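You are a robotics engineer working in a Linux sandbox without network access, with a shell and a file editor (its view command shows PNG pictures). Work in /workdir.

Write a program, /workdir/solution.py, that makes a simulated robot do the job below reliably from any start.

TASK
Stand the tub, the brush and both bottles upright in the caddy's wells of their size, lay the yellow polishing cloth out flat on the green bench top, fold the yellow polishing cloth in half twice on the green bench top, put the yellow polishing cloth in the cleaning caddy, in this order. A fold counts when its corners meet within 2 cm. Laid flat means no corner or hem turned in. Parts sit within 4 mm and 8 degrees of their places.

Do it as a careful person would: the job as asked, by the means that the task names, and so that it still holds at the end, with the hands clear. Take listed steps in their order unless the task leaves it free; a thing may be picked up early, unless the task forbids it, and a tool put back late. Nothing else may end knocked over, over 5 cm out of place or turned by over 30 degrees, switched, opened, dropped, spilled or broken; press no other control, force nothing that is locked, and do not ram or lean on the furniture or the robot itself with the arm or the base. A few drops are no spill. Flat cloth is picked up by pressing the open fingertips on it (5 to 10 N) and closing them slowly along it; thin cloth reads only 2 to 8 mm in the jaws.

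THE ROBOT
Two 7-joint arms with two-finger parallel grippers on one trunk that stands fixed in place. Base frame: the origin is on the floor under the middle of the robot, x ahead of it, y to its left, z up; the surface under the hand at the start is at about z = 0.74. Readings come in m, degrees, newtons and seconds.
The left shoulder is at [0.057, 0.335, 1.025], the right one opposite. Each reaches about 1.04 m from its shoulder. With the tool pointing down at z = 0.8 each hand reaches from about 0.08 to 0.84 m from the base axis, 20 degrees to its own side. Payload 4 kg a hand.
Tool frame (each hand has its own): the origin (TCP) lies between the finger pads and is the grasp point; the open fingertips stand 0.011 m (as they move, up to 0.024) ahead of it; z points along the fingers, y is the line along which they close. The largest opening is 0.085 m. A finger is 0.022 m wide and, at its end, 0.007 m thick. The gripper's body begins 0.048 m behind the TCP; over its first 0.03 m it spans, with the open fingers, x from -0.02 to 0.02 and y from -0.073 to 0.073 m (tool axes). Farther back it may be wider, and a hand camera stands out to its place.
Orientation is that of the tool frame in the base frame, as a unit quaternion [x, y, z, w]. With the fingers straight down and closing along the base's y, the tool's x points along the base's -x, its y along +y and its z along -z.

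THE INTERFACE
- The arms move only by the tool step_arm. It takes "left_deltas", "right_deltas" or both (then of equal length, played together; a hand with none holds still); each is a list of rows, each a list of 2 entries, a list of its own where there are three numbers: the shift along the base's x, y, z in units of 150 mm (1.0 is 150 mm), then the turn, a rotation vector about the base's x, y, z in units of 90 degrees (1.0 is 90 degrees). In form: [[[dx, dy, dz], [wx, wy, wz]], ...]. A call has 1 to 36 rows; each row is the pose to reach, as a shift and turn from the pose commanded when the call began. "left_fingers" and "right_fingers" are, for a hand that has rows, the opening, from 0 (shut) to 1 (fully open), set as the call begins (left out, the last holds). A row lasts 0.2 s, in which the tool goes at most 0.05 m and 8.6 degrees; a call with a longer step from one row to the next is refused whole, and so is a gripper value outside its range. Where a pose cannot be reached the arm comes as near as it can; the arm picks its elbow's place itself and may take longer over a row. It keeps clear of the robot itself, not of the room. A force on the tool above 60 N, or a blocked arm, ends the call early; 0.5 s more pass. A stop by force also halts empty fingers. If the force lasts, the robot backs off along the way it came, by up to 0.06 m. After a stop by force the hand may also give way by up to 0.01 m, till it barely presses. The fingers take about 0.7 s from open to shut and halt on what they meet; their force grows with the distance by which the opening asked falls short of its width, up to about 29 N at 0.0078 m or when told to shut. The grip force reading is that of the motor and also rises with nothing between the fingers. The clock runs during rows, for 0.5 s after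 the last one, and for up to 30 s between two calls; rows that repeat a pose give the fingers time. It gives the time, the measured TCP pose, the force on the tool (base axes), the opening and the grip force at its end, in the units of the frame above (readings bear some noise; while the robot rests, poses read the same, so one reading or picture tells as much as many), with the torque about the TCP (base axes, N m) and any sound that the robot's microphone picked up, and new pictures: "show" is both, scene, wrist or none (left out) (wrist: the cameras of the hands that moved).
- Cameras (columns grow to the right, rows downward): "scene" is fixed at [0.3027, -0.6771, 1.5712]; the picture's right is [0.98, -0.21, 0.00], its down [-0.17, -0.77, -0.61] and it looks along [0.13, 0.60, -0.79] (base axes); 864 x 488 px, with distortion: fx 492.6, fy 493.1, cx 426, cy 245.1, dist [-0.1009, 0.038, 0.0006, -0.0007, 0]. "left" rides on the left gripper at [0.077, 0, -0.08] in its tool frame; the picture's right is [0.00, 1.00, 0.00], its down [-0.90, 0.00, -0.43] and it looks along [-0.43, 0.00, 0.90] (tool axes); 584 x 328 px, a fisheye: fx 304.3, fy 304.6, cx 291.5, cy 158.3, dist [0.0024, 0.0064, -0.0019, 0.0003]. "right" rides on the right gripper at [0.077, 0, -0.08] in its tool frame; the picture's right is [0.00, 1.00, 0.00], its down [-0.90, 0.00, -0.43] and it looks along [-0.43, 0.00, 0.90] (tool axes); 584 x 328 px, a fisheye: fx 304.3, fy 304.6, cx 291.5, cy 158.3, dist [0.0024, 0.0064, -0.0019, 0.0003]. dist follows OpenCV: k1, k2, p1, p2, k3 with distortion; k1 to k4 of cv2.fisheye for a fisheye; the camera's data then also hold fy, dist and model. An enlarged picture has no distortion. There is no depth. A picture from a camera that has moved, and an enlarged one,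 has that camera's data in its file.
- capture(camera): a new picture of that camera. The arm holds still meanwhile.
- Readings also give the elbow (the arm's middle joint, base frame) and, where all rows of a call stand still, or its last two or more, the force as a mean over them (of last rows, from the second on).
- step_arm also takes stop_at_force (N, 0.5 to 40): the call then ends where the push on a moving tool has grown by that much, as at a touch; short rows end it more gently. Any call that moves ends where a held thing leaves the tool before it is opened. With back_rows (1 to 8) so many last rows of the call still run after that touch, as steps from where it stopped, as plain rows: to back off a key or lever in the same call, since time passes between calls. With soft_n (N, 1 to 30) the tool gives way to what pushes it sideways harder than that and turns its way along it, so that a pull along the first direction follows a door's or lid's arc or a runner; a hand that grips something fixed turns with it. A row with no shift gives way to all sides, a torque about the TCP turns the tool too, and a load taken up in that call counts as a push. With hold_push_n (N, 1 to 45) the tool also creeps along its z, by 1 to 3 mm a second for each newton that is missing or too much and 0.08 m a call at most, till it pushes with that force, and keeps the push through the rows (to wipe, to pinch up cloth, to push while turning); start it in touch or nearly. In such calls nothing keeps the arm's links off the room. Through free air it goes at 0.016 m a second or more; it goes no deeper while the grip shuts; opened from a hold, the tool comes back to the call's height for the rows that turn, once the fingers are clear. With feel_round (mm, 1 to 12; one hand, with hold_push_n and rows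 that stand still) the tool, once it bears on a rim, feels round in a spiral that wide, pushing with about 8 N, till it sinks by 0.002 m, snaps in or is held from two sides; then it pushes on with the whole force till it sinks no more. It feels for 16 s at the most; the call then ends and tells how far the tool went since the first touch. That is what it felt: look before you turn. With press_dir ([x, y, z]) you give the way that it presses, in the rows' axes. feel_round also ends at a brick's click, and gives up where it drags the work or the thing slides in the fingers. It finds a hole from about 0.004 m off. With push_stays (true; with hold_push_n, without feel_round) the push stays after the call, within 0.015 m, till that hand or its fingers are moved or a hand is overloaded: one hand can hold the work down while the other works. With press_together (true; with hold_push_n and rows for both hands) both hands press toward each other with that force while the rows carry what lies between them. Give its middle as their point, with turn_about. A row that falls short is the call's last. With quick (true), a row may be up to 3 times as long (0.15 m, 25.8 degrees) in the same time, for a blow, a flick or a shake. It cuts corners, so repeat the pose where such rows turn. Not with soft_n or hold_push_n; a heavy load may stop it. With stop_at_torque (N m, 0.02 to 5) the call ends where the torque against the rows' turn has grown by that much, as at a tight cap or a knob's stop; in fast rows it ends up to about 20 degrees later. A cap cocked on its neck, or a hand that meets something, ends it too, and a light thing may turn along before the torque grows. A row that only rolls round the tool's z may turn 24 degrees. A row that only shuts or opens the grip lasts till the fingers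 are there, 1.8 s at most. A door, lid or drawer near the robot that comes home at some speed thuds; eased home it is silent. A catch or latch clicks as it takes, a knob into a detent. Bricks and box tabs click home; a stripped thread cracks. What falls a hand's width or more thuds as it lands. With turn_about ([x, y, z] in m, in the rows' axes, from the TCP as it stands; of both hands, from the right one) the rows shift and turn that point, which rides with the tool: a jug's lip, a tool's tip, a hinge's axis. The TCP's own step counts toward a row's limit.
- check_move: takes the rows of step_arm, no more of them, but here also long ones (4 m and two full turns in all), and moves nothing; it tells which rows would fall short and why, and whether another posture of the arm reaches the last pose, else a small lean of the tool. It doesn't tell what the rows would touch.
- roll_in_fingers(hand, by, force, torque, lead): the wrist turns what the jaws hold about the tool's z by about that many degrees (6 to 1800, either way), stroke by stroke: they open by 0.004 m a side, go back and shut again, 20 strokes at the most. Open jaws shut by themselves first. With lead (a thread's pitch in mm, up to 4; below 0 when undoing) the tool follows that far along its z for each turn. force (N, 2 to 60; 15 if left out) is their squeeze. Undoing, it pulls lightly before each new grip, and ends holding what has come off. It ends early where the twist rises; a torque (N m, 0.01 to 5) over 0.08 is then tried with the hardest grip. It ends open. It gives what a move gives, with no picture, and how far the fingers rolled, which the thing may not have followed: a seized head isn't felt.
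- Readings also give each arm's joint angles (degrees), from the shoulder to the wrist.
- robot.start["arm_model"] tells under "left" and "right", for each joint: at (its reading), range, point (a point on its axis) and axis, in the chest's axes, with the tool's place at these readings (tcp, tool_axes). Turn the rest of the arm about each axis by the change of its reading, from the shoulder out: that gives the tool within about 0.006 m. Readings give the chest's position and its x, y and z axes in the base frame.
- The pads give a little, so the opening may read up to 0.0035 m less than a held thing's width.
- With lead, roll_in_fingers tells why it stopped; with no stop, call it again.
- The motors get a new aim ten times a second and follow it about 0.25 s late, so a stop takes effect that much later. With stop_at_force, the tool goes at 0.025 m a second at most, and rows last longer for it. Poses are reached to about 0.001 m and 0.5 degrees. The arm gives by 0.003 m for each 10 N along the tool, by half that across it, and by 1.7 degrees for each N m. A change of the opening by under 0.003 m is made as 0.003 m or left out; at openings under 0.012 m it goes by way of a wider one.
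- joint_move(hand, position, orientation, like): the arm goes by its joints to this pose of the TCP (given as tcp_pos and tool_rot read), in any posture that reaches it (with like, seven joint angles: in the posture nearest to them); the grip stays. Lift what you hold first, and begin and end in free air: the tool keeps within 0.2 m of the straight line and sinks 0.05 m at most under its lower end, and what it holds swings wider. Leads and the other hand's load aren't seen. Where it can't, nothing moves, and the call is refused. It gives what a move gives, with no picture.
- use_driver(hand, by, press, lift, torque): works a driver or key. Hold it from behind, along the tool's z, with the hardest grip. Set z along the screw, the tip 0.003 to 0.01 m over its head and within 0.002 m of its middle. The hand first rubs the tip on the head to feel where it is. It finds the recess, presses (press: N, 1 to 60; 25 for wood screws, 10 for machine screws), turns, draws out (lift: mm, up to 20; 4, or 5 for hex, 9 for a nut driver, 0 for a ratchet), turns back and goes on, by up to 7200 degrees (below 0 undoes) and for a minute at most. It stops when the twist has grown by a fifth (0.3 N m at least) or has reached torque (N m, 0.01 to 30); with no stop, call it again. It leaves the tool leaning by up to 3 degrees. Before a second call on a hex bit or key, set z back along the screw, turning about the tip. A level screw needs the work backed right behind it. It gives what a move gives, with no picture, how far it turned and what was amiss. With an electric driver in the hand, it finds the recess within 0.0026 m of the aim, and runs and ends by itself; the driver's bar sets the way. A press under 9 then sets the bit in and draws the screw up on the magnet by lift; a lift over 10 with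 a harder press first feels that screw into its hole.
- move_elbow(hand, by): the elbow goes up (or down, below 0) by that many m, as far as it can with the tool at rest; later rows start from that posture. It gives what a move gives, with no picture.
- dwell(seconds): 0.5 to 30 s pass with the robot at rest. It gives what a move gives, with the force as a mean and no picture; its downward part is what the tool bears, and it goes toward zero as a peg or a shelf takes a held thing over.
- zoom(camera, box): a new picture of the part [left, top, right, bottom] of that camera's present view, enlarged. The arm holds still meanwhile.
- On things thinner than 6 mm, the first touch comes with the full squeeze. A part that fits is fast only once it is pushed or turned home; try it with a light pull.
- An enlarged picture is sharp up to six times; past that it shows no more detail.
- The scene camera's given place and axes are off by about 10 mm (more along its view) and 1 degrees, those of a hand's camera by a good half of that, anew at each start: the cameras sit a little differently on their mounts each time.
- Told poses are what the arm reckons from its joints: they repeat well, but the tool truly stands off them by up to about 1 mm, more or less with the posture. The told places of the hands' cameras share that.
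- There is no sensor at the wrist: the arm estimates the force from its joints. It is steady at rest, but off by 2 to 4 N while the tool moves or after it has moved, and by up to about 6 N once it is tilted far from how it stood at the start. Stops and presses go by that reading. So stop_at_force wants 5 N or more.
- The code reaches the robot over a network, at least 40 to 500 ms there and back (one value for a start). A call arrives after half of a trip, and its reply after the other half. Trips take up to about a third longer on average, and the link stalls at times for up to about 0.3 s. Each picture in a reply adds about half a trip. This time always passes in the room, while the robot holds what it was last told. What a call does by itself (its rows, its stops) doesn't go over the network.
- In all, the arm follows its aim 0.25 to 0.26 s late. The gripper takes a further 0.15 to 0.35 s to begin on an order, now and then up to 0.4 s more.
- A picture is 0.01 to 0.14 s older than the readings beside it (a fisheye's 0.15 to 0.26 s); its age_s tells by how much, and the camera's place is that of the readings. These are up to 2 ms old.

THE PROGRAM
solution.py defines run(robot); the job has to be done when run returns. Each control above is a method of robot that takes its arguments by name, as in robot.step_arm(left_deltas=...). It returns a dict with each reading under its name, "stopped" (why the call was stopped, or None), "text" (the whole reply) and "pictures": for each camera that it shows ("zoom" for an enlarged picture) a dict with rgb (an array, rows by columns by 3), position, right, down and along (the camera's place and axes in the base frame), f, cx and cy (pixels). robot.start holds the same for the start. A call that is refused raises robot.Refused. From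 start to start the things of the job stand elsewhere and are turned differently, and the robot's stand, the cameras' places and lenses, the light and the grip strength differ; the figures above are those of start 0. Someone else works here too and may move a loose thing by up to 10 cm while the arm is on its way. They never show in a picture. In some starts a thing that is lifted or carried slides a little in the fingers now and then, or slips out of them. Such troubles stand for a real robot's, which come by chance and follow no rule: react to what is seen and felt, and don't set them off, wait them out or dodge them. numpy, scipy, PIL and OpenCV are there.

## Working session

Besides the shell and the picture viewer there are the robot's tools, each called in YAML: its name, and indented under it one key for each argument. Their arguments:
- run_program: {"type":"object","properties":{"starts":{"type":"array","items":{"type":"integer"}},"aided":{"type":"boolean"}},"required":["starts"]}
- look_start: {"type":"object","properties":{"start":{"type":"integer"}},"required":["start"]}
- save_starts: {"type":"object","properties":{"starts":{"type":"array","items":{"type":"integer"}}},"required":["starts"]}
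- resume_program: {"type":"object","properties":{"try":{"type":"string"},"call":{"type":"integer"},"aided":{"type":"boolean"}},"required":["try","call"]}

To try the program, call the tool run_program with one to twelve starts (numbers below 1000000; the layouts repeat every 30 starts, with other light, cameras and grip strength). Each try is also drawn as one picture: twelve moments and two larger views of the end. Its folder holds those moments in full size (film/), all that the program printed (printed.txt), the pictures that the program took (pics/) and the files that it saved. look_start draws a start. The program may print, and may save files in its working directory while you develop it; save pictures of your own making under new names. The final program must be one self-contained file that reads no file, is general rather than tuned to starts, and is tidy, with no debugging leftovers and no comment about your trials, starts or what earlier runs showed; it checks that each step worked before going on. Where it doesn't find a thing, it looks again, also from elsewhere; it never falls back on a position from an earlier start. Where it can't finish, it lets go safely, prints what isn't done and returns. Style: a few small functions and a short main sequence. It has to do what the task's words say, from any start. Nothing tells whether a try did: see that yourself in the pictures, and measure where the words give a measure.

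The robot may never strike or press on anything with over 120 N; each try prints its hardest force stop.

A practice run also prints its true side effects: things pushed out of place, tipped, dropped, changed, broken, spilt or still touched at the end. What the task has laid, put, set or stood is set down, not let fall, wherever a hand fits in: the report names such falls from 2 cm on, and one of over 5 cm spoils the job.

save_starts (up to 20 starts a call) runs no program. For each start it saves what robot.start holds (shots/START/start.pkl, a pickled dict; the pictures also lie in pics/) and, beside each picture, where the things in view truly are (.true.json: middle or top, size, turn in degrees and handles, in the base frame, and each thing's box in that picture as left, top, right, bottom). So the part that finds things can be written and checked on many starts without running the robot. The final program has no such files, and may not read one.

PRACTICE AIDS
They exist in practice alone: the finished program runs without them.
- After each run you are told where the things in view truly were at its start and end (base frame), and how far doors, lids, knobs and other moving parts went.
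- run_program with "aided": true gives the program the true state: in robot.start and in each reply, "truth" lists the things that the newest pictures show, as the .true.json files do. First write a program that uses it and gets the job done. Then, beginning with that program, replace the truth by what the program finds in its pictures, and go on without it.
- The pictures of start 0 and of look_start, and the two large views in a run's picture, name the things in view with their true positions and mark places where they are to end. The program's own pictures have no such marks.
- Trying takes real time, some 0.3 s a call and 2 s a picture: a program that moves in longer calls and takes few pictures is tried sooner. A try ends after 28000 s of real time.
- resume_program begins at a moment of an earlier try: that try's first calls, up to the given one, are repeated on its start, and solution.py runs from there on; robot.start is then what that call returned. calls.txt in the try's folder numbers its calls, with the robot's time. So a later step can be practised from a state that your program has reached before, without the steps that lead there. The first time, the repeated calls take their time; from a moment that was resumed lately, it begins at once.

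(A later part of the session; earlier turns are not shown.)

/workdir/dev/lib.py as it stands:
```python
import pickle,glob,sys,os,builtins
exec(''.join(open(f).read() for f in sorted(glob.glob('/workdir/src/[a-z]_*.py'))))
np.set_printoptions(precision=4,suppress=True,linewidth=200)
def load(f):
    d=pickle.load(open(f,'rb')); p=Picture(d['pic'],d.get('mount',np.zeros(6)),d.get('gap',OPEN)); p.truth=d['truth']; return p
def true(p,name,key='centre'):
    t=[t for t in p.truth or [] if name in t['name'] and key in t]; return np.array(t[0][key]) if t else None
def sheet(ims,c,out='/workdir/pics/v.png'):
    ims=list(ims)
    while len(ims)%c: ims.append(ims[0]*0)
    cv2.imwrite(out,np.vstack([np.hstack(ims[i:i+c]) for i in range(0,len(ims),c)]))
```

run_program:
  starts: [1,2,5,6,7,12,15,18,19,20,21,22]
  aided: true

```text
start 1: the program ran to its end; ended at 291 s after 106 calls; force stops 0; side effects: none; picture: runs/049_start1/film.png
truly, at the start (base frame, m): cleaning caddy middle [0.447, 0.107, 0.754], turned -92.0 degrees; green swab tub middle [0.26, 0.196, 0.78], turned -94.0 degrees; blue screen spray middle [0.251, 0.067, 0.792], turned -94.0 degrees; red keyboard brush middle [0.255, 0.129, 0.78], turned -94.0 degrees; orange dropper bottle middle [0.248, 0.009, 0.779], turned -94.0 degrees; yellow polishing cloth middle [0.395, -0.287, 0.759], its own corners [[0.462, -0.31, 0.741], [0.472, -0.216, 0.741], [0.305, -0.304, 0.741], [0.391, -0.413, 0.741]], 25% lying open; green bench top top [0.53, -0.305, 0.74], turned -90.0 degrees; cleaning caddy top [0.448, 0.141, 0.744], turned -92.0 degrees; bottle tray middle [0.254, 0.109, 0.744], turned -94.0 degrees
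truly, at the end (base frame, m): cleaning caddy middle [0.447, 0.107, 0.754], turned -92.0 degrees; green swab tub middle [0.26, 0.196, 0.78], turned -94.0 degrees; blue screen spray middle [0.251, 0.067, 0.792], turned -94.0 degrees; red keyboard brush middle [0.255, 0.129, 0.78], turned -94.0 degrees; orange dropper bottle middle [0.248, 0.009, 0.779], turned -94.0 degrees; yellow polishing cloth middle [0.493, 0.151, 0.752], its own corners [[0.548, 0.073, 0.773], [0.542, 0.08, 0.781], [0.544, 0.074, 0.765], [0.55, 0.077, 0.771]], 22% lying open; green bench top top [0.53, -0.305, 0.74], turned -90.0 degrees; cleaning caddy top [0.448, 0.141, 0.744], turned -92.0 degrees; bottle tray middle [0.254, 0.109, 0.744], turned -94.0 degrees

start 2: the program ran to its end; ended at 315 s after 123 calls; force stops 0; side effects: none; picture: runs/049_start2/film.png
truly, at the start (base frame, m): cleaning caddy middle [0.489, 0.108, 0.754], turned -89.0 degrees; green swab tub middle [0.318, 0.208, 0.78], turned -90.0 degrees; blue screen spray middle [0.318, 0.078, 0.792], turned -90.0 degrees; red keyboard brush middle [0.318, 0.14, 0.78], turned -90.0 degrees; orange dropper bottle middle [0.318, 0.02, 0.779], turned -90.0 degrees; yellow polishing cloth middle [0.445, -0.287, 0.759], its own corners [[0.512, -0.31, 0.741], [0.522, -0.216, 0.741], [0.355, -0.304, 0.741], [0.441, -0.413, 0.741]], 25% lying open; green bench top top [0.58, -0.305, 0.74], turned -90.0 degrees; cleaning caddy top [0.488, 0.142, 0.744], turned -89.0 degrees; bottle tray middle [0.318, 0.12, 0.744], turned -90.0 degrees
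truly, at the end (base frame, m): cleaning caddy middle [0.489, 0.108, 0.754], turned -89.0 degrees; green swab tub middle [0.318, 0.208, 0.78], turned -90.0 degrees; blue screen spray middle [0.318, 0.078, 0.792], turned -90.0 degrees; red keyboard brush middle [0.318, 0.14, 0.78], turned -90.0 degrees; orange dropper bottle middle [0.318, 0.02, 0.779], turned -90.0 degrees; yellow polishing cloth middle [0.604, -0.205, 0.753], its own corners [[0.566, -0.264, 0.745], [0.639, -0.27, 0.741], [0.641, -0.284, 0.747], [0.457, -0.239, 0.746]], 24% lying open; green bench top top [0.58, -0.305, 0.74], turned -90.0 degrees; cleaning caddy top [0.488, 0.142, 0.744], turned -89.0 degrees

start 5: the program ran to its end; ended at 366 s after 135 calls; force stops 0; side effects: none; picture: runs/049_start5/film.png
truly, at the start (base frame, m): cleaning caddy middle [0.555, 0.17, 0.754], turned -90.0 degrees; green swab tub middle [0.361, 0.256, 0.78], turned -90.0 degrees; blue screen spray middle [0.361, 0.126, 0.792], turned -90.0 degrees; red keyboard brush middle [0.361, 0.188, 0.78], turned -90.0 degrees; orange dropper bottle middle [0.36, 0.068, 0.779], turned -90.0 degrees; yellow polishing cloth middle [0.495, -0.237, 0.759], its own corners [[0.562, -0.26, 0.741], [0.572, -0.166, 0.741], [0.405, -0.254, 0.741], [0.491, -0.363, 0.741]], 25% lying open; green bench top top [0.63, -0.255, 0.74], turned -90.0 degrees; cleaning caddy top [0.555, 0.204, 0.744], turned -90.0 degrees; bottle tray middle [0.361, 0.168, 0.744], turned -90.0 degrees
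truly, at the end (base frame, m): cleaning caddy middle [0.555, 0.17, 0.754], turned -90.0 degrees; green swab tub middle [0.361, 0.256, 0.78], turned -90.0 degrees; blue screen spray middle [0.361, 0.126, 0.792], turned -90.0 degrees; red keyboard brush middle [0.361, 0.188, 0.78], turned -90.0 degrees; orange dropper bottle middle [0.36, 0.068, 0.779], turned -90.0 degrees; yellow polishing cloth middle [0.47, -0.174, 0.742], its own corners [[0.315, -0.332, 0.741], [0.624, -0.328, 0.752], [0.623, -0.015, 0.749], [0.322, -0.022, 0.742]], 98% lying open; green bench top top [0.63, -0.255, 0.74], turned -90.0 degrees; cleaning caddy top [0.555, 0.204, 0.744], turned -90.0 degrees; bottle tray middle [0.361, 0.168, 0.744], turned -90.0 degrees

start 6: the program ran to its end; ended at 302 s after 118 calls; force stops 0; side effects: none; picture: runs/049_start6/film.png
truly, at the start (base frame, m): cleaning caddy middle [0.549, 0.18, 0.754], turned -90.0 degrees; green swab tub middle [0.351, 0.28, 0.78], turned -88.0 degrees; blue screen spray middle [0.355, 0.15, 0.792], turned -88.0 degrees; red keyboard brush middle [0.353, 0.212, 0.78], turned -88.0 degrees; orange dropper bottle middle [0.357, 0.092, 0.779], turned -88.0 degrees; yellow polishing cloth middle [0.495, -0.237, 0.759], its own corners [[0.562, -0.26, 0.741], [0.572, -0.166, 0.741], [0.405, -0.254, 0.741], [0.491, -0.363, 0.741]], 25% lying open; green bench top top [0.63, -0.255, 0.74], turned -90.0 degrees; cleaning caddy top [0.549, 0.214, 0.744], turned -90.0 degrees; bottle tray middle [0.354, 0.192, 0.744], turned -88.0 degrees
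truly, at the end (base frame, m): cleaning caddy middle [0.549, 0.18, 0.754], turned -90.0 degrees; green swab tub middle [0.351, 0.28, 0.78], turned -88.0 degrees; blue screen spray middle [0.355, 0.15, 0.792], turned -88.0 degrees; red keyboard brush middle [0.353, 0.212, 0.78], turned -88.0 degrees; orange dropper bottle middle [0.357, 0.092, 0.779], turned -88.0 degrees; yellow polishing cloth middle [0.509, -0.146, 0.76], its own corners [[0.368, -0.184, 0.746], [0.521, -0.145, 0.741], [0.689, -0.195, 0.741], [0.489, -0.235, 0.745]], 32% lying open; green bench top top [0.63, -0.255, 0.74], turned -90.0 degrees; cleaning caddy top [0.549, 0.214, 0.744], turned -90.0 degrees; bottle tray middle [0.354, 0.192, 0.744], turned -88.0 degrees

start 7: the program ran to its end; ended at 291 s after 106 calls; force stops 0; side effects: none; picture: runs/049_start7/film.png
truly, at the start (base frame, m): cleaning caddy middle [0.44, 0.168, 0.754], turned -88.0 degrees; green swab tub middle [0.268, 0.258, 0.78], turned -90.0 degrees; blue screen spray middle [0.268, 0.128, 0.792], turned -90.0 degrees; red keyboard brush middle [0.268, 0.19, 0.78], turned -90.0 degrees; orange dropper bottle middle [0.268, 0.07, 0.779], turned -90.0 degrees; yellow polishing cloth middle [0.395, -0.237, 0.759], its own corners [[0.462, -0.26, 0.741], [0.472, -0.166, 0.741], [0.305, -0.254, 0.741], [0.391, -0.363, 0.741]], 25% lying open; green bench top top [0.53, -0.255, 0.74], turned -90.0 degrees; cleaning caddy top [0.439, 0.202, 0.744], turned -88.0 degrees; bottle tray middle [0.268, 0.17, 0.744], turned -90.0 degrees
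truly, at the end (base frame, m): cleaning caddy middle [0.44, 0.168, 0.754], turned -88.0 degrees; green swab tub middle [0.268, 0.258, 0.78], turned -90.0 degrees; blue screen spray middle [0.268, 0.128, 0.792], turned -90.0 degrees; red keyboard brush middle [0.268, 0.19, 0.78], turned -90.0 degrees; orange dropper bottle middle [0.268, 0.07, 0.779], turned -90.0 degrees; yellow polishing cloth middle [0.483, 0.22, 0.758], its own corners [[0.558, 0.162, 0.778], [0.554, 0.147, 0.782], [0.545, 0.144, 0.772], [0.482, 0.177, 0.746]], 22% lying open; green bench top top [0.53, -0.255, 0.74], turned -90.0 degrees; cleaning caddy top [0.439, 0.202, 0.744], turned -88.0 degrees; bottle tray middle [0.268, 0.17, 0.744], turned -90.0 degrees

start 12: the program ran to its end; ended at 327 s after 126 calls; force stops 0; side effects: none; picture: runs/049_start12/film.png
truly, at the start (base frame, m): cleaning caddy middle [0.443, 0.207, 0.754], turned -91.0 degrees; green swab tub middle [0.257, 0.243, 0.78], turned -93.0 degrees; blue screen spray middle [0.25, 0.113, 0.792], turned -93.0 degrees; red keyboard brush middle [0.253, 0.175, 0.78], turned -93.0 degrees; orange dropper bottle middle [0.247, 0.055, 0.779], turned -93.0 degrees; yellow polishing cloth middle [0.395, -0.237, 0.759], its own corners [[0.462, -0.26, 0.741], [0.472, -0.166, 0.741], [0.305, -0.254, 0.741], [0.391, -0.363, 0.741]], 25% lying open; green bench top top [0.53, -0.255, 0.74], turned -90.0 degrees; cleaning caddy top [0.444, 0.241, 0.744], turned -91.0 degrees; bottle tray middle [0.252, 0.155, 0.744], turned -93.0 degrees
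truly, at the end (base frame, m): cleaning caddy middle [0.443, 0.207, 0.754], turned -91.0 degrees; green swab tub middle [0.257, 0.243, 0.78], turned -93.0 degrees; blue screen spray middle [0.25, 0.113, 0.792], turned -93.0 degrees; red keyboard brush middle [0.253, 0.175, 0.78], turned -93.0 degrees; orange dropper bottle middle [0.247, 0.055, 0.779], turned -93.0 degrees; yellow polishing cloth middle [0.641, -0.121, 0.75], its own corners [[0.599, -0.194, 0.741], [0.604, -0.192, 0.741], [0.632, -0.197, 0.741], [0.581, -0.18, 0.741]], 25% lying open; green bench top top [0.53, -0.255, 0.74], turned -90.0 degrees; cleaning caddy top [0.444, 0.241, 0.744], turned -91.0 degrees

start 15: the program ran to its end; ended at 288 s after 106 calls; force stops 0; side effects: none; picture: runs/049_start15/film.png
truly, at the start (base frame, m): cleaning caddy middle [0.499, 0.114, 0.754], turned -90.0 degrees; green swab tub middle [0.324, 0.199, 0.78], turned -91.0 degrees; blue screen spray middle [0.32, 0.069, 0.792], turned -91.0 degrees; red keyboard brush middle [0.322, 0.131, 0.78], turned -91.0 degrees; orange dropper bottle middle [0.319, 0.011, 0.779], turned -91.0 degrees; yellow polishing cloth middle [0.445, -0.287, 0.759], its own corners [[0.512, -0.31, 0.741], [0.522, -0.216, 0.741], [0.355, -0.304, 0.741], [0.441, -0.413, 0.741]], 25% lying open; green bench top top [0.58, -0.305, 0.74], turned -90.0 degrees; cleaning caddy top [0.5, 0.148, 0.744], turned -90.0 degrees; bottle tray middle [0.321, 0.111, 0.744], turned -91.0 degrees
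truly, at the end (base frame, m): cleaning caddy middle [0.499, 0.114, 0.754], turned -90.0 degrees; green swab tub middle [0.324, 0.199, 0.78], turned -91.0 degrees; blue screen spray middle [0.32, 0.069, 0.792], turned -91.0 degrees; red keyboard brush middle [0.322, 0.131, 0.78], turned -91.0 degrees; orange dropper bottle middle [0.319, 0.011, 0.779], turned -91.0 degrees; yellow polishing cloth middle [0.532, 0.154, 0.752], its own corners [[0.603, 0.076, 0.755], [0.601, 0.073, 0.758], [0.591, 0.073, 0.749], [0.597, 0.102, 0.746]], 24% lying open; green bench top top [0.58, -0.305, 0.74], turned -90.0 degrees; cleaning caddy top [0.5, 0.148, 0.744], turned -90.0 degrees; bottle tray middle [0.321, 0.111, 0.744], turned -91.0 degrees

start 18: the program ran to its end; ended at 326 s after 131 calls; force stops 0; side effects: none; picture: runs/049_start18/film.png
truly, at the start (base frame, m): cleaning caddy middle [0.495, 0.184, 0.754], turned -93.0 degrees; green swab tub middle [0.319, 0.274, 0.78], turned -95.0 degrees; blue screen spray middle [0.308, 0.144, 0.792], turned -95.0 degrees; red keyboard brush middle [0.313, 0.206, 0.78], turned -95.0 degrees; orange dropper bottle middle [0.303, 0.086, 0.779], turned -95.0 degrees; yellow polishing cloth middle [0.445, -0.237, 0.759], its own corners [[0.512, -0.26, 0.741], [0.522, -0.166, 0.741], [0.355, -0.254, 0.741], [0.441, -0.363, 0.741]], 25% lying open; green bench top top [0.58, -0.255, 0.74], turned -90.0 degrees; cleaning caddy top [0.496, 0.218, 0.744], turned -93.0 degrees; bottle tray middle [0.312, 0.186, 0.744], turned -95.0 degrees
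truly, at the end (base frame, m): cleaning caddy middle [0.495, 0.184, 0.754], turned -93.0 degrees; green swab tub middle [0.319, 0.274, 0.78], turned -95.0 degrees; blue screen spray middle [0.308, 0.144, 0.792], turned -95.0 degrees; red keyboard brush middle [0.313, 0.206, 0.78], turned -95.0 degrees; orange dropper bottle middle [0.303, 0.086, 0.779], turned -95.0 degrees; yellow polishing cloth middle [0.536, -0.142, 0.756], its own corners [[0.46, -0.191, 0.741], [0.497, -0.147, 0.741], [0.62, -0.201, 0.741], [0.587, -0.185, 0.741]], 28% lying open; green bench top top [0.58, -0.255, 0.74], turned -90.0 degrees; cleaning caddy top [0.496, 0.218, 0.744], turned -93.0 degrees

start 19: the program ran to its end; ended at 295 s after 106 calls; force stops 0; side effects: none; picture: runs/049_start19/film.png
truly, at the start (base frame, m): cleaning caddy middle [0.545, 0.138, 0.754], turned -92.0 degrees; green swab tub middle [0.369, 0.236, 0.78], turned -91.0 degrees; blue screen spray middle [0.367, 0.106, 0.792], turned -91.0 degrees; red keyboard brush middle [0.368, 0.168, 0.78], turned -91.0 degrees; orange dropper bottle middle [0.367, 0.048, 0.779], turned -91.0 degrees; yellow polishing cloth middle [0.495, -0.287, 0.759], its own corners [[0.562, -0.31, 0.741], [0.572, -0.216, 0.741], [0.405, -0.304, 0.741], [0.491, -0.413, 0.741]], 25% lying open; green bench top top [0.63, -0.305, 0.74], turned -90.0 degrees; cleaning caddy top [0.547, 0.172, 0.744], turned -92.0 degrees; bottle tray middle [0.368, 0.148, 0.744], turned -91.0 degrees
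truly, at the end (base frame, m): cleaning caddy middle [0.545, 0.138, 0.754], turned -92.0 degrees; green swab tub middle [0.369, 0.236, 0.78], turned -91.0 degrees; blue screen spray middle [0.367, 0.106, 0.792], turned -91.0 degrees; red keyboard brush middle [0.368, 0.168, 0.78], turned -91.0 degrees; orange dropper bottle middle [0.367, 0.048, 0.779], turned -91.0 degrees; yellow polishing cloth middle [0.588, 0.182, 0.751], its own corners [[0.646, 0.11, 0.771], [0.641, 0.109, 0.777], [0.642, 0.103, 0.768], [0.648, 0.111, 0.767]], 23% lying open; green bench top top [0.63, -0.305, 0.74], turned -90.0 degrees; cleaning caddy top [0.547, 0.172, 0.744], turned -92.0 degrees; bottle tray middle [0.368, 0.148, 0.744], turned -91.0 degrees

start 20: the program ran to its end; ended at 297 s after 118 calls; force stops 0; side effects: none; picture: runs/049_start20/film.png
truly, at the start (base frame, m): cleaning caddy middle [0.499, 0.206, 0.754], turned -90.0 degrees; green swab tub middle [0.304, 0.243, 0.78], turned -85.0 degrees; blue screen spray middle [0.315, 0.114, 0.792], turned -85.0 degrees; red keyboard brush middle [0.31, 0.175, 0.78], turned -85.0 degrees; orange dropper bottle middle [0.319, 0.056, 0.779], turned -85.0 degrees; yellow polishing cloth middle [0.445, -0.237, 0.759], its own corners [[0.512, -0.26, 0.741], [0.522, -0.166, 0.741], [0.355, -0.254, 0.741], [0.441, -0.363, 0.741]], 25% lying open; green bench top top [0.58, -0.255, 0.74], turned -90.0 degrees; cleaning caddy top [0.499, 0.24, 0.744], turned -90.0 degrees; bottle tray middle [0.312, 0.156, 0.744], turned -85.0 degrees
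truly, at the end (base frame, m): cleaning caddy middle [0.499, 0.206, 0.754], turned -90.0 degrees; green swab tub middle [0.304, 0.243, 0.78], turned -85.0 degrees; blue screen spray middle [0.315, 0.114, 0.792], turned -85.0 degrees; red keyboard brush middle [0.31, 0.175, 0.78], turned -85.0 degrees; orange dropper bottle middle [0.319, 0.056, 0.779], turned -85.0 degrees; yellow polishing cloth middle [0.519, -0.15, 0.756], its own corners [[0.408, -0.188, 0.741], [0.496, -0.159, 0.744], [0.645, -0.221, 0.741], [0.539, -0.238, 0.741]], 31% lying open; green bench top top [0.58, -0.255, 0.74], turned -90.0 degrees; cleaning caddy top [0.499, 0.24, 0.744], turned -90.0 degrees

start 21: the program ran to its end; ended at 287 s after 106 calls; force stops 0; side effects: none; picture: runs/049_start21/film.png
truly, at the start (base frame, m): cleaning caddy middle [0.541, 0.121, 0.754], turned -92.0 degrees; green swab tub middle [0.369, 0.243, 0.78], turned -90.0 degrees; blue screen spray middle [0.369, 0.113, 0.792], turned -90.0 degrees; red keyboard brush middle [0.369, 0.175, 0.78], turned -90.0 degrees; orange dropper bottle middle [0.369, 0.055, 0.779], turned -90.0 degrees; yellow polishing cloth middle [0.495, -0.287, 0.759], its own corners [[0.562, -0.31, 0.741], [0.572, -0.216, 0.741], [0.405, -0.304, 0.741], [0.491, -0.413, 0.741]], 25% lying open; green bench top top [0.63, -0.305, 0.74], turned -90.0 degrees; cleaning caddy top [0.542, 0.155, 0.744], turned -92.0 degrees; bottle tray middle [0.369, 0.155, 0.744], turned -90.0 degrees
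truly, at the end (base frame, m): cleaning caddy middle [0.541, 0.121, 0.754], turned -92.0 degrees; green swab tub middle [0.369, 0.243, 0.78], turned -90.0 degrees; blue screen spray middle [0.369, 0.113, 0.792], turned -90.0 degrees; red keyboard brush middle [0.369, 0.175, 0.78], turned -90.0 degrees; orange dropper bottle middle [0.369, 0.055, 0.779], turned -90.0 degrees; yellow polishing cloth middle [0.581, 0.165, 0.751], its own corners [[0.642, 0.094, 0.77], [0.635, 0.1, 0.782], [0.636, 0.094, 0.775], [0.644, 0.098, 0.769]], 24% lying open; green bench top top [0.63, -0.305, 0.74], turned -90.0 degrees; cleaning caddy top [0.542, 0.155, 0.744], turned -92.0 degrees; bottle tray middle [0.369, 0.155, 0.744], turned -90.0 degrees

start 22: the program ran to its end; ended at 334 s after 123 calls; force stops 0; side effects: none; picture: runs/049_start22/film.png
truly, at the start (base frame, m): cleaning caddy middle [0.454, 0.161, 0.754], turned -90.0 degrees; green swab tub middle [0.269, 0.282, 0.78], turned -97.0 degrees; blue screen spray middle [0.254, 0.153, 0.792], turned -97.0 degrees; red keyboard brush middle [0.261, 0.215, 0.78], turned -97.0 degrees; orange dropper bottle middle [0.248, 0.096, 0.779], turned -97.0 degrees; yellow polishing cloth middle [0.395, -0.237, 0.759], its own corners [[0.462, -0.26, 0.741], [0.472, -0.166, 0.741], [0.305, -0.254, 0.741], [0.391, -0.363, 0.741]], 25% lying open; green bench top top [0.53, -0.255, 0.74], turned -90.0 degrees; cleaning caddy top [0.453, 0.195, 0.744], turned -90.0 degrees
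truly, at the end (base frame, m): cleaning caddy middle [0.454, 0.161, 0.754], turned -90.0 degrees; green swab tub middle [0.269, 0.282, 0.78], turned -97.0 degrees; blue screen spray middle [0.254, 0.153, 0.792], turned -97.0 degrees; red keyboard brush middle [0.261, 0.215, 0.78], turned -97.0 degrees; orange dropper bottle middle [0.248, 0.096, 0.779], turned -97.0 degrees; yellow polishing cloth middle [0.614, -0.151, 0.757], its own corners [[0.595, -0.232, 0.741], [0.596, -0.215, 0.741], [0.641, -0.226, 0.741], [0.526, -0.169, 0.741]], 19% lying open; green bench top top [0.53, -0.255, 0.74], turned -90.0 degrees; cleaning caddy top [0.453, 0.195, 0.744], turned -90.0 degrees
```

```bash
cd /workdir; python3 dev/t_f6.py 049; python3 dev/t_f5.py 049; python3 dev/t_st.py 049 | cut -c1-150; grep -h "RESULT after\|Trying\|Not done\|stowed" runs/049_start5/log.txt
```

```text
049_1   g 6.4,11.2 pinch-c1  17  13 |mid c1-H  -4 -13   6 c2-H -46  33 -46 |H-bot -40   9 |pre c1-H  35  -9 |c1-H  39 -10 c2-H  28 -10 bot moved   0  -1 |t-b  -6   0
049_2   g 5.6, 4.8 pinch-c1  15  15 |mid c1-H  -2 -16   4 c2-H  -2 -11   1 |H-bot -39  11 |pre c1-H  36 -15 |c1-H  44 -15 c2-H  40  -9 bot moved   6  -1 |t-b  -3  -1
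049_6   g 6.4, 2.6 pinch-c1  18  13 |mid c1-H   0 -14  -0 c2-H -49  44 -47 |H-bot -41  12 |pre c1-H  20 -13 |c1-H  34 -15 c2-H -47  42 bot moved   0  -1 |t-b -47  26
049_7   g 7.2, 9.1 pinch-c1  13  13 |mid c1-H  -4 -12  16 c2-H  -1  -8  -2 |H-bot -40  11 |pre c1-H  38 -13 |c1-H  41 -14 c2-H  34 -11 bot moved   2   0 |t-b  -5  -1
049_12  g 7.3, 4.5 pinch-c1  12  12 |mid c1-H  -2 -14   4 c2-H  -1 -12  -0 |H-bot -40  11 |pre c1-H  32 -15 |c1-H  43 -16 c2-H  38 -13 bot moved   3  -1 |t-b  -3  -2
049_15  g 6.7, 3.3 pinch-c1  14  15 |mid c1-H   0 -15   1 c2-H -16   1  -2 |H-bot -43   8 |pre c1-H  33 -13 |c1-H  41 -16 c2-H  29 -17 bot moved   3   0 |t-b -11  -9
049_18  g 5.3, 7.1 pinch-c1  13  12 |mid c1-H  -2 -11   5 c2-H  -1  -9   2 |H-bot -40   9 |pre c1-H  37 -10 |c1-H  44 -10 c2-H  40  -6 bot moved   0  -1 |t-b   2   2
049_19  g 4.4, 3.6 pinch-c1  13  13 |mid c1-H  -2 -15   4 c2-H  -1 -11  -1 |H-bot -42  10 |pre c1-H  33 -14 |c1-H  43 -15 c2-H  38 -10 bot moved   2   0 |t-b  -3  -2
049_20  g 7.1, 4.4 pinch-c1  16  16 |mid c1-H  -2 -17   4 c2-H  -2 -11  -1 |H-bot -39   8 |pre c1-H  20 -13 |c1-H  43 -15 c2-H  39 -10 bot moved   5  -1 |t-b  -3  -3
049_21  g 6.5, 4.2 pinch-c1  15  15 |mid c1-H  -2 -15   3 c2-H  -2  -9  -1 |H-bot -40  10 |pre c1-H  30 -16 |c1-H  42 -17 c2-H  43 -11 bot moved   3   1 |t-b  -1  -4
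049_22  g 6.5, 2.9 pinch-c1  14  13 |mid c1-H   0 -10  28 c2-H   0 -12  -0 |H-bot -41  12 |pre c1-H  46 -10 |c1-H  48 -11 c2-H  43 -13 bot moved   6   1 |t-b  -1  -1
049_1    g 6.4,11.2 c0-c3   5  -6 ->   5  -6 shift -14   1 |mid c2-c1 -42  45 |end c0-c3   5  -7 c2-c1 -11   0 top-bot  -6   0 z 16 15 max 17 fetch:0
049_2    g 5.6, 4.8 c0-c3   5  -5 ->   4  -5 shift -15  -8 |mid c2-c1   1   4 |end c0-c3   4  -6 c2-c1  -4   6 top-bot  -3  -1 z 15 13 max 14 fetch:1
049_6    g 6.4, 2.6 c0-c3   4  -4 ->   1  -4 shift -14  -6 |mid c2-c1 -49  58 |end c0-c3   1  -6 c2-c1 -81  58 top-bot -47  26 z 16  5 max 106 fetch:1
049_7    g 7.2, 9.1 c0-c3   6  -5 ->   5  -5 shift -13  -4 |mid c2-c1   3   4 |end c0-c3   5  -5 c2-c1  -6   3 top-bot  -5  -1 z  9 16 max 15 fetch:0
049_12   g 7.3, 4.5 c0-c3   4  -6 ->   2  -5 shift -14  -5 |mid c2-c1   1   1 |end c0-c3   2  -5 c2-c1  -5   3 top-bot  -3  -2 z 14 14 max 11 fetch:1
049_15   g 6.7, 3.3 c0-c3   5  -5 ->  -3 -10 shift -10  -1 |mid c2-c1 -16  17 |end c0-c3  -2 -11 c2-c1 -11  -1 top-bot -11  -9 z 14 11 max 24 fetch:0
049_18   g 5.3, 7.1 c0-c3   6  -7 ->   5  -6 shift -14   0 |mid c2-c1   1   3 |end c0-c3   5  -6 c2-c1  -4   4 top-bot   2   2 z 14 12 max 15 fetch:1
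049_19   g 4.4, 3.6 c0-c3   5  -5 ->   4  -5 shift -16  -3 |mid c2-c1   0   4 |end c0-c3   3  -5 c2-c1  -5   5 top-bot  -3  -2 z 15 13 max 15 fetch:0
049_20   g 7.1, 4.4 c0-c3   6 -10 ->   6 -10 shift -14  -1 |mid c2-c1   0   6 |end c0-c3   5 -12 c2-c1  -4   5 top-bot  -3  -3 z 14 12 max 16 fetch:1
049_21   g 6.5, 4.2 c0-c3   5  -5 ->   5  -4 shift -15  -1 |mid c2-c1   0   6 |end c0-c3   5  -5 c2-c1   1   6 top-bot  -1  -4 z 13 14 max 14 fetch:0
049_22   g 6.5, 2.9 c0-c3   6  -2 ->   3  -3 shift -14  -2 |mid c2-c1   0  -2 |end c0-c3   3  -3 c2-c1  -5  -2 top-bot  -1  -1 z 10 12 max 10 fetch:1
== 1 {'fetch': 0}
   search       x [ 4  2 -8  2] y [-5  3  3 -1] dz [ 6  4 15 16] z [ 6  4 15 16] max 17 
   stow         x [98 96 83 95] y [-48 -43 -42 -44] dz [-1 -4  6  8] z [ 7  4 14 16] max 17 ('g6.8/20', 'g8.4/21')
   stow         x [-5 -5 22 20] y [-10  -5 -14  -6] dz [-113 -111  -87 -111] z [47 49 73 49] max 37 ('g6.4/18', 'g8.4/20')
   stow         x [89 91 85 83] y [-21 -17 -20 -14] dz [21 18 13 28] z [35 32 27 42] max 16 ('g6.8/19', 'g8.0/20')
   search       x [139 141 135 133] y [-21 -17 -20 -14] dz [-157 -159 -165 -149] z [33 31 25 41] max 17 ('g39.6/0', 'g40.0/0')
== 2 {'fetch': 1}
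   search       x [ 3  1 -2  0] y [-4  4  4 -4] dz [ 5  3 13 15] z [ 5  3 13 15] max 13 
   stow         x [92 90 83 88] y [-52 -46 -47 -51] dz [-3 -5  4  8] z [ 6  4 13 17] max 14 ('g9.2/19', 'g8.3/14')
   stow         x [ 5  6 29 29] y [ -1  -7 -12  -4] dz [-115 -111  -89 -107] z [44 48 70 52] max 37 ('g8.3/18', 'g8.0/13')
   stow         x [91 92 86 84] y [-19 -18 -19 -16] dz [18 15 14 25] z [33 30 29 40] max 12 ('g8.8/18', 'g8.0/13')
   search       x [141 142 137 135] y [-19 -18 -19 -16] dz [-158 -161 -163 -151] z [32 29 27 39] max 12 ('g39.6/0', 'g39.9/0')
   search       x [116   7 191 189] y [-361 -336 -381 -367] dz [-185 -184 -183 -189] z [5 6 7 1] max 189 ('g39.6/0', 'g39.9/0')
== 6 {'fetch': 1}
   search       x [ 17  18 -46  10] y [-24 -18  62 -21] dz [ 5  3  5 16] z [ 5  3  5 16] max 105 
   stow         x [81 81 58 72] y [-54 -49 -51 -50] dz [-4 -6  3  7] z [ 6  4 13 17] max 24 ('g7.7/17', 'g7.0/17')
   stow         x [19 12 41 36] y [-12  -4 -22 -14] dz [-100 -101  -69  -85] z [58 57 89 73] max 46 ('g7.0/17', 'g6.7/17')
   stow         x [95 96 78 88] y [-28 -14 -34 -23] dz [ 5  5 -1  9] z [23 23 17 27] max 27 ('g7.0/16', 'g6.7/17')
   search       x [146 147 133 141] y [-27 -14 -31 -22] dz [-167 -168 -173 -165] z [22 21 16 24] max 22 ('g40.0/0', 'g40.0/0')
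   search       x [-137  -16  184   16] y [-353 -404 -364 -314] dz [-183 -184 -188 -188] z [6 5 1 1] max 321 ('g40.0/0', 'g40.0/0')
== 7 {'fetch': 0}
   search       x [ 4  1 -5  0] y [-3  3  3 -2] dz [ 5  3 16  9] z [ 5  3 16  9] max 15 
   stow         x [94 91 84 90] y [-50 -44 -45 -47] dz [-2 -5  5  2] z [ 6  3 13 10] max 13 ('g4.8/33', 'g6.5/24')
   stow         x [ 10 -26  29  22] y [ -3  -2 -12  -8] dz [-110  -95  -86 -104] z [51 66 75 57] max 56 ('g4.8/33', 'g6.5/24')
   stow         x [104  30  91 103] y [  2  18 -16 -12] dz [ 21 -10  18  24] z [36  5 33 39] max 85 ('g4.8/33', 'g6.5/24')
   search       x [156  80 143 152] y [  5  20 -13 -10] dz [-152 -184 -158 -148] z [38  6 32 42] max 85 ('g39.6/0', 'g40.3/0')
== 12 {'fetch': 1}
   search       x [ 2  2 -4  0] y [-2  3  2 -3] dz [ 6  5 14 14] z [ 6  5 14 14] max 10 
   stow         x [104 104  81  99] y [-47 -42 -43 -45] dz [-3 -4  9 10] z [ 5  4 17 18] max 26 ('g6.5/22', 'g8.8/21')
   stow         x [15 15 28 25] y [  0  10 -11  -6] dz [-125 -126  -87 -107] z [34 33 72 52] max 46 ('g6.5/23', 'g8.5/20')
   stow         x [80 82 82 80] y [ -7  -2 -18 -13] dz [33 31 18 27] z [47 45 32 41] max 20 ('g6.5/22', 'g8.5/21')
   search       x [194 176 227 199] y [-387 -373 -390 -385] dz [-188 -188 -188 -188] z [1 1 1 1] max 53 ('g40.5/0', 'g40.5/0')
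== 15 {'fetch': 0}
   search       x [  4  10 -12  -1] y [-3  7 -1 -4] dz [ 4  5 11 14] z [ 4  5 11 14] max 24 
   stow         x [77 82 58 70] y [-58 -48 -56 -59] dz [-3 -2 -1  6] z [ 5  6  7 14] max 25 ('g7.0/21', 'g7.0/18')
   stow         x [18  9 31 34] y [-13   3 -24 -13] dz [-97 -99 -72 -88] z [62 60 88 71] max 44 ('g6.7/20', 'g6.7/17')
   stow         x [90 82 76 86] y [-27   0 -30 -29] dz [ 0 -8 -6  3] z [15  7  9 18] max 31 ('g6.7/20', 'g6.7/17')
   search       x [140 134 128 138] y [-24   2 -27 -27] dz [-174 -183 -180 -171] z [15  6  9 18] max 31 ('g40.0/0', 'g40.0/0')
== 18 {'fetch': 1}
   search       x [ 0 -3 -1  2] y [-4  3  3 -2] dz [ 3  1 12 14] z [ 3  1 12 14] max 14 
   stow         x [95 92 88 96] y [-51 -43 -43 -48] dz [-6 -7  5  8] z [ 2  1 13 16] max 16 ('g6.5/35', 'g10.5/40')
   stow         x [ 9  3 33 30] y [-12  -3  -5  -7] dz [-111 -112  -91 -107] z [49 48 69 53] max 36 ('g5.9/33', 'g10.5/40')
   stow         x [103  95  94  99] y [-17  19 -11 -10] dz [22 13 21 32] z [37 28 36 47] max 37 ('g6.5/33', 'g10.5/40')
   search       x [150 145 143 147] y [-19  13 -14 -12] dz [-152 -171 -154 -143] z [37 18 35 46] max 37 ('g40.3/0', 'g40.3/0')
   search       x [  7 134 167  44] y [-364 -358 -374 -320] dz [-188 -188 -188 -188] z [1 1 1 1] max 160 ('g40.3/0', 'g40.3/0')
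== 19 {'fetch': 0}
   search       x [ 3  2 -3  0] y [-3  4  3 -4] dz [ 4  2 13 15] z [ 4  2 13 15] max 14 
   stow         x [88 87 74 85] y [-53 -47 -49 -53] dz [-3 -5 10  9] z [ 6  4 19 18] max 19 ('g6.4/31', 'g7.2/28')
   stow         x [ 3  2 26 28] y [  1  -4 -12  -3] dz [-110 -109  -89 -106] z [49 50 70 53] max 33 ('g6.0/29', 'g7.2/28')
   stow         x [91 93 85 86] y [-15 -14 -22 -16] dz [16 12 14 22] z [32 28 30 38] max 12 ('g6.0/29', 'g7.2/27')
   search       x [141 143 137 136] y [-16 -15 -23 -17] dz [-159 -163 -162 -153] z [31 27 28 37] max 12 ('g40.0/0', 'g40.0/0')
== 20 {'fetch': 1}
   search       x [ 2  1 -3 -1] y [-6  7  2 -4] dz [ 1  2 12 14] z [ 1  2 12 14] max 16 
   stow         x [95 93 86 91] y [-54 -43 -45 -51] dz [-5 -7  4  7] z [ 4  2 13 16] max 16 ('g6.8/19', 'g10.0/19')
   stow         x [13  5 30 30] y [-13  -1 -13  -7] dz [-117 -117  -88 -111] z [41 41 70 47] max 40 ('g6.5/18', 'g9.5/18')
   stow         x [93 94 90 82] y [-21 -11 -20 -14] dz [18 17  8 21] z [36 35 26 39] max 16 ('g6.5/18', 'g9.2/17')
   search       x [-50  81 187  38] y [-384 -434 -417 -355] dz [-189 -189 -189 -186] z [1 1 1 4] max 239 ('g40.5/0', 'g40.5/0')
== 21 {'fetch': 0}
   search       x [ 3  0  1 -2] y [-1  5  1 -4] dz [ 4  2 14 13] z [ 4  2 14 13] max 14 
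   stow         x [99 95 82 93] y [-44 -38 -45 -46] dz [-3 -5  6  7] z [ 5  3 14 15] max 19 ('g7.2/20', 'g10.3/33')
   stow         x [ 9  9 27 25] y [-10  -5 -17  -9] dz [-111 -112  -90 -107] z [48 47 69 52] max 30 ('g6.8/19', 'g10.3/33')
   stow         x [86 88 80 78] y [-16 -12 -17 -10] dz [16 15 21 27] z [31 30 36 42] max 15 ('g6.8/20', 'g10.3/32')
== 22 {'fetch': 1}
   search       x [ 2  0 -3  2] y [-2  2  0  0] dz [ 5  3 12 10] z [ 5  3 12 10] max 9 
   stow         x [93 91 81 93] y [-51 -47 -48 -49] dz [-2 -4  5  2] z [ 6  4 13 10] max 14 ('g7.9/32', 'g6.5/25')
   stow         x [ 4  3 17 16] y [ -3  -4 -14  -1] dz [-111 -109  -90 -109] z [49 51 70 51] max 27 ('g7.6/30', 'g6.5/25')
   stow         x [90 93 87 88] y [-16 -15 -20 -12] dz [19 16 13 24] z [33 30 27 38] max 13 ('g7.6/30', 'g6.5/25')
   search       x [181 112 227 182] y [-381 -318 -375 -364] dz [-189 -189 -189 -189] z [1 1 1 1] max 128 ('g40.4/0', 'g40.4/0')
RESULT after 0 1 [174 222 212  49] [26 27 21 21] TRUE open 0.25 top 0.803 edges [125, 94, 188, 138] diag [157, 213] z [0, 0, 0, 0]
Trying again: a pinch took no cloth
RESULT after 1 3 [120 198 213 100] [17 20 11 24] TRUE open 0.24 top 0.799 edges [122, 94, 182, 137] diag [149, 211] z [0, 0, 4, 0]
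Trying again: a pose was out of reach
RESULT after 1 4 [220 288 235 236] [23 16 85 16] TRUE open 0.4 top 0.812 edges [222, 119, 187, 153] diag [69, 337] z [0, 2, 0, 0]
Trying again: a pose was out of reach
RESULT after 1 5 [160 375 243 172] [ 28 115  18  12] TRUE open 0.39 top 0.791 edges [177, 43, 106, 122] diag [63, 218] z [1, 6, 8, 0]
RESULT after 0 7 [ 92 251 227 176] [14 20 27 12] TRUE open 0.34 top 0.783 edges [172, 60, 65, 93] diag [80, 139] z [13, 3, 10, 2]
RESULT after 1 8 [238 220  11 212] [31 20 27 21] TRUE open 0.25 top 0.794 edges [192, 246, 95, 87] diag [156, 137] z [18, 36, 36, 2]
RESULT after 1 9 [271 230 139 152] [32 23 32 41] TRUE open 0.38 top 0.779 edges [181, 235, 274, 236] diag [61, 240] z [23, 5, 0, 5]
RESULT after 1 10 [280 276 324 264] [ 8  7 14 18] TRUE open 0.82 top 0.773 edges [314, 274, 279, 262] diag [415, 383] z [0, 4, 9, 0]
Not done the cloth's steps kept failing
```

```bash
cd /workdir && cat dev/aft.py dev/pleat.py; ls runs/049_start7/*.pkl; grep -h "RESULT\|Trying\|Not done\|TEXT" runs/049_start6/log.txt | cut -c1-220; grep -n "RESULT\|Trying\|Not done\|TEXT" runs/049_start5/log.txt | cut -c1-300 | head -40
```

```text
# aft.py run start:idx,... [half] -> rectified views (x up) at 'RESULT after' looks
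exec(open('/workdir/dev/lib.py').read()); import re
ims=[]; half=float(sys.argv[3]) if len(sys.argv)>3 else .2; W=int(sys.argv[4]) if len(sys.argv)>4 else 400
for spec in sys.argv[2].split(','):
    s,idx=spec.split(':'); d=f'/workdir/runs/{sys.argv[1]}_start{s}'; A=re.findall(r'RESULT after (\d) (\d+)',open(d+'/log.txt').read())
    for i in (range(len(A)) if idx=='*' else map(int,idx.split('+'))):
        p=load(glob.glob(f'{d}/{int(A[i][1]):03d}_*.pkl')[0]); o=trace_cloth(p,.743)[0]; c=(o.min(0)+o.max(0))/2; st=2*half/W
        g=grid(c,half,st)[::-1,::-1][:W,:W]; im=np.uint8(np.clip(p.sample(p.rgb,g,.743),0,255))[:,:,::-1].copy(); px=lambda xy:(int((c[1]+half-xy[1])/st),int((c[0]+half-xy[0])/st))
        C=true(p,'cloth','own_corners')
        if C is not None:
            for k,q in enumerate(C): cv2.circle(im,px(q),2,(0,0,255),-1); cv2.putText(im,str(k),px(q),0,.5,(255,0,0),1)
        cv2.putText(im,f'{s}:{i} after {A[i][0]}',(4,14),0,.5,(0,0,255),1); ims.append(im)
sheet(ims,int(sys.argv[5]) if len(sys.argv)>5 else 4)
# pleat.py run starts name : crops round the fingertips from the pictures of that function
exec(open('/workdir/dev/lib.py').read()); ims=[]
for s in sys.argv[2].split(','):
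    fs=sorted(glob.glob(f'/workdir/runs/{sys.argv[1]}_start{s}/*_{sys.argv[3]}.pkl'))
    for f in [fs[int(i)] for i in sys.argv[4].split(',')]:
        im=pickle.load(open(f,'rb'))['pic']['rgb']
        if im.shape[0]==328 and im.shape[1]==584 and 'z' not in sys.argv: im=im[130:290,212:372]
        im=cv2.resize(im[:,:,::-1],(320,320*im.shape[0]//im.shape[1]),interpolation=cv2.INTER_CUBIC); cv2.putText(im,s,(4,16),0,.6,(0,0,255),2); ims.append(im)
sheet(ims,4)
runs/049_start7/001_search.pkl
runs/049_start7/002_search.pkl
runs/049_start7/003_search.pkl
runs/049_start7/004_search.pkl
runs/049_start7/005_search.pkl
runs/049_start7/006_search.pkl
runs/049_start7/007_search.pkl
runs/049_start7/008_fold_again.pkl
runs/049_start7/009_far_corner.pkl
runs/049_start7/010_fold_again.pkl
runs/049_start7/011_search.pkl
runs/049_start7/012_search.pkl
runs/049_start7/013_search.pkl
runs/049_start7/014_stow.pkl
runs/049_start7/015_stow.pkl
runs/049_start7/016_stow.pkl
runs/049_start7/017_search.pkl
runs/049_start7/018_search.pkl
runs/049_start7/019_search.pkl
RESULT variant {'fetch': 1}
RESULT after 0 1 [177 224 212  46] [28 25 23 21] TRUE open 0.25 top 0.803 edges [125, 94, 188, 138] diag [157, 213] z [0, 0, 0, 0]
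RESULT   pinched [0.0019, 0.0019]
RESULT after 1 2 [283 299 314 311] [20  7  7 10] TRUE open 0.92 top 0.758 edges [308, 313, 257, 287] diag [401, 420] z [1, 0, 10, 0]
RESULT   pinched [0.0029, 0.0026]
RESULT after 2 3 [313 311 310 309] [8 5 3 4] TRUE open 0.97 top 0.758 edges [310, 312, 304, 310] diag [437, 437] z [0, 0, 17, 0]
RESULT   pinched [0.0026, 0.0029]
RESULT after 3 6 [156 312 155 318] [2 1 6 6] TRUE open 0.51 top 0.754 edges [5, 316, 2, 315] diag [319, 313] z [1, 0, 0, 1]
RESULT   pinched [0.0064, 0.0026]
RESULT   aim [[-8, 0]]
RESULT after 4 11 [159 155 156 158] [1 1 3 4] TRUE open 0.27 top 0.773 edges [6, 13, 99, 101] diag [105, 15] z [4, 15, 4, 2]
RESULT   pinched [0.0077, 0.007]
RESULT after 5 17 [165 143 158 156] [2 5 6 3] TRUE open 0.25 top 0.771 edges [13, 7, 14, 22] diag [14, 10] z [21, 23, 15, 20]
RESULT   in caddy [-43 -77] [109  96]
RESULT stowed True
RESULT   pinched [0.0026]
3:RESULT variant {'fetch': 0}
7:RESULT after 0 1 [174 222 212  49] [26 27 21 21] TRUE open 0.25 top 0.803 edges [125, 94, 188, 138] diag [157, 213] z [0, 0, 0, 0]
13:RESULT   pinched [0.0009, 0.0029]
14:Trying again: a pinch took no cloth
24:RESULT after 1 3 [120 198 213 100] [17 20 11 24] TRUE open 0.24 top 0.799 edges [122, 94, 182, 137] diag [149, 211] z [0, 0, 4, 0]
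31:RESULT   pinched [0.002, 0.002]
35:   TEXT ['left hand out of reach, approached as far as the arm can: row 12 (row 12: joint 6, 7 at its end (1 is at the shoulder); short by 0.004 m and 4.0 degrees)']
36:Trying again: a pose was out of reach
47:RESULT after 1 4 [220 288 235 236] [23 16 85 16] TRUE open 0.4 top 0.812 edges [222, 119, 187, 153] diag [69, 337] z [0, 2, 0, 0]
54:RESULT   pinched [0.0024, 0.0029]
57:   TEXT ["stopped in row 3 (right hand): the force on the tool changed by as much as was asked; the commanded pose now lies on the row's line, as far along as the tool got"]
59:   TEXT ['left hand out of reach, approached as far as the arm can: row 6 (row 6: joint 6, 7 at its end (1 is at the shoulder); short by 0.005 m and 3.0 degrees)']
60:Trying again: a pose was out of reach
71:RESULT after 1 5 [160 375 243 172] [ 28 115  18  12] TRUE open 0.39 top 0.791 edges [177, 43, 106, 122] diag [63, 218] z [1, 6, 8, 0]
80:RESULT   pinched [0.0029]
88:RESULT after 0 7 [ 92 251 227 176] [14 20 27 12] TRUE open 0.34 top 0.783 edges [172, 60, 65, 93] diag [80, 139] z [13, 3, 10, 2]
94:RESULT   pinched [0.0015, 0.004]
108:RESULT after 1 8 [238 220  11 212] [31 20 27 21] TRUE open 0.25 top 0.794 edges [192, 246, 95, 87] diag [156, 137] z [18, 36, 36, 2]
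114:RESULT   pinched [0.002, 0.0015]
128:RESULT after 1 9 [271 230 139 152] [32 23 32 41] TRUE open 0.38 top 0.779 edges [181, 235, 274, 236] diag [61, 240] z [23, 5, 0, 5]
134:RESULT   pinched [0.0024, 0.002]
148:RESULT after 1 10 [280 276 324 264] [ 8  7 14 18] TRUE open 0.82 top 0.773 edges [314, 274, 279, 262] diag [415, 383] z [0, 4, 9, 0]
153:RESULT   pinched [0.002, 0.002]
159:Not done the cloth's steps kept failing
```

```bash
cd /workdir && grep -h "\['stroke'" runs/04[2-9]_start*/log.txt | grep -o "g-\?[0-9.]*/[0-9]*" | sort | uniq -c | sort -k1nr | head -20; echo; grep -h "RESULT   pinched" runs/04[2-9]_start*/log.txt | grep -o "0\.00[01][0-9]*\b" | sort | uniq -c; sed -n 7,24p runs/049_start5/log.txt | cut -c1-330; python3 dev/aft.py 049 5:0+1+2+3+4+5+6+7 0.25 380 4
```

```text
     40 g0.0/18
     28 g0.0/19
     20 g0.0/22
     19 g0.0/17
     16 g0.0/16
     16 g0.0/24
     15 g0.0/32
     14 g0.0/25
     12 g0.0/28
     11 g0.0/26
     11 g0.0/31
     10 g0.0/29
      8 g0.0/21
      8 g0.0/30
      8 g0.0/35
      7 g0.0/23
      6 g0.0/27
      6 g0.0/33
      5 g0.0/15
      5 g0.0/34

      1 0.0009
      4 0.0015
      2 0.0016
      9 0.0019
RESULT after 0 1 [174 222 212  49] [26 27 21 21] TRUE open 0.25 top 0.803 edges [125, 94, 188, 138] diag [157, 213] z [0, 0, 0, 0]
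#6 29s t=26.1 ['pinch', 'shake_out'] s | l [ 0.4024 -0.2542  0.7692] F[0.4,0.6,0.1] g40.5/0 q[54,68,-19,45,19,70,-76] | r [ 0.4989 -0.3535  0.7691] F[0.5,-1.0,0.9] g39.6/0 q[-21,44,-27,107,31,36,-68]
#7 34s t=27.5 ['pinch', 'shake_out'] s | l [ 0.4132 -0.2393  0.7666] F[-0.8,-0.6,-1.3] g40.5/0 q[51,67,-21,48,21,68,-75] | r [ 0.4999 -0.336   0.7664] F[-0.4,-0.5,0.4] g39.6/0 q[-18,44,-26,107,31,36,-71]
#8 40s t=29.0 ['pinch', 'shake_out'] s | l [ 0.4139 -0.2407  0.7636] F[0.5,0.0,6.2] g40.7/2 q[51,67,-21,48,21,68,-75] | r [ 0.5004 -0.3359  0.7638] F[-0.7,0.2,7.1] g40.0/1 q[-18,44,-26,107,31,35,-71]
#9 66s t=34.7 ['pinch', 'shake_out'] s | l [ 0.4144 -0.2408  0.7655] F[0.6,-0.2,6.7] g1.1/40 q[51,67,-21,48,21,67,-76] | r [ 0.5017 -0.3349  0.7656] F[0.1,-0.3,8.4] g2.9/6 q[-18,44,-25,107,31,35,-71]
#10 72s t=35.7 ['pinch', 'shake_out'] s | l [ 0.4131 -0.2395  0.7718] F[-0.3,0.3,-2.4] g0.9/39 q[51,66,-21,48,20,68,-75] | r [ 0.4999 -0.336   0.7728] F[-0.2,0.3,-3.4] g2.9/5 q[-18,43,-26,107,30,37,-70]
RESULT   pinched [0.0009, 0.0029]
Trying again: a pinch took no cloth
#11 78s t=37.2 ['let_go', 'stow_cloth'] s | l [ 0.4131 -0.2395  0.7716] F[-0.3,0.3,-2.5] g40.0/0 q[51,66,-21,48,20,68,-75] | r [ 0.4998 -0.336   0.7728] F[-0.3,0.3,-3.5] g39.6/0 q[-18,43,-26,107,30,37,-70]
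#12 82s t=38.9 ['rise', 'survey'] s | l [ 0.4124 -0.239   0.9535] F[0.2,-0.2,-0.5] g40.0/0 q[53,57,-21,34,18,90,-72] | r [ 0.4997 -0.336   0.9542] F[0.0,0.4,-1.1] g39.6/0 q[-25,27,-36,95,17,64,-59]
#13 88s t=44.3 ['swing', 'park'] j | l [0.4495 0.5003 1.0443] F[0.8,-1.9,0.9] g40.0/0 q[-35,17,-16,87,5,76,19]
#14 91s t=46.7 ['swing', 'survey'] j | r [ 0.4394 -0.18    1.2207] F[0.3,-1.4,-1.6] g39.6/0 q[-13,5,-46,74,13,88,-30]
#15 93s t=48.3 ['search', 'survey'] s | r [ 0.441  -0.1804  1.2203] F[-0.4,0.0,-1.7] g85.1/0 q[-14,5,-45,74,12,88,-30]
#16 pic 2 right ['search', 'survey'] [[0.562, -0.26, 0.741], [0.572, -0.166, 0.741], [0.413, -0.255, 0.745], [0.497, -0.364, 0.741]] 0.799 0.24
#17 97s t=50.9 ['swing', 'survey'] j | r [ 0.4504 -0.26    1.2204] F[0.7,0.3,-0.3] g85.1/0 q[-40,2,-54,76,6,86,-14]
#18 99s t=52.4 ['search', 'survey'] s | r [ 0.4501 -0.2597  1.2209] F[0.2,0.6,-0.8] g85.1/0 q[-40,2,-54,76,6,86,-14]
#19 pic 3 right ['search', 'survey'] [[0.562, -0.26, 0.741], [0.572, -0.166, 0.741], [0.413, -0.255, 0.745], [0.497, -0.364, 0.741]] 0.799 0.24
RESULT after 1 3 [120 198 213 100] [17 20 11 24] TRUE open 0.24 top 0.799 edges [122, 94, 182, 137] diag [149, 211] z [0, 0, 4, 0]
```

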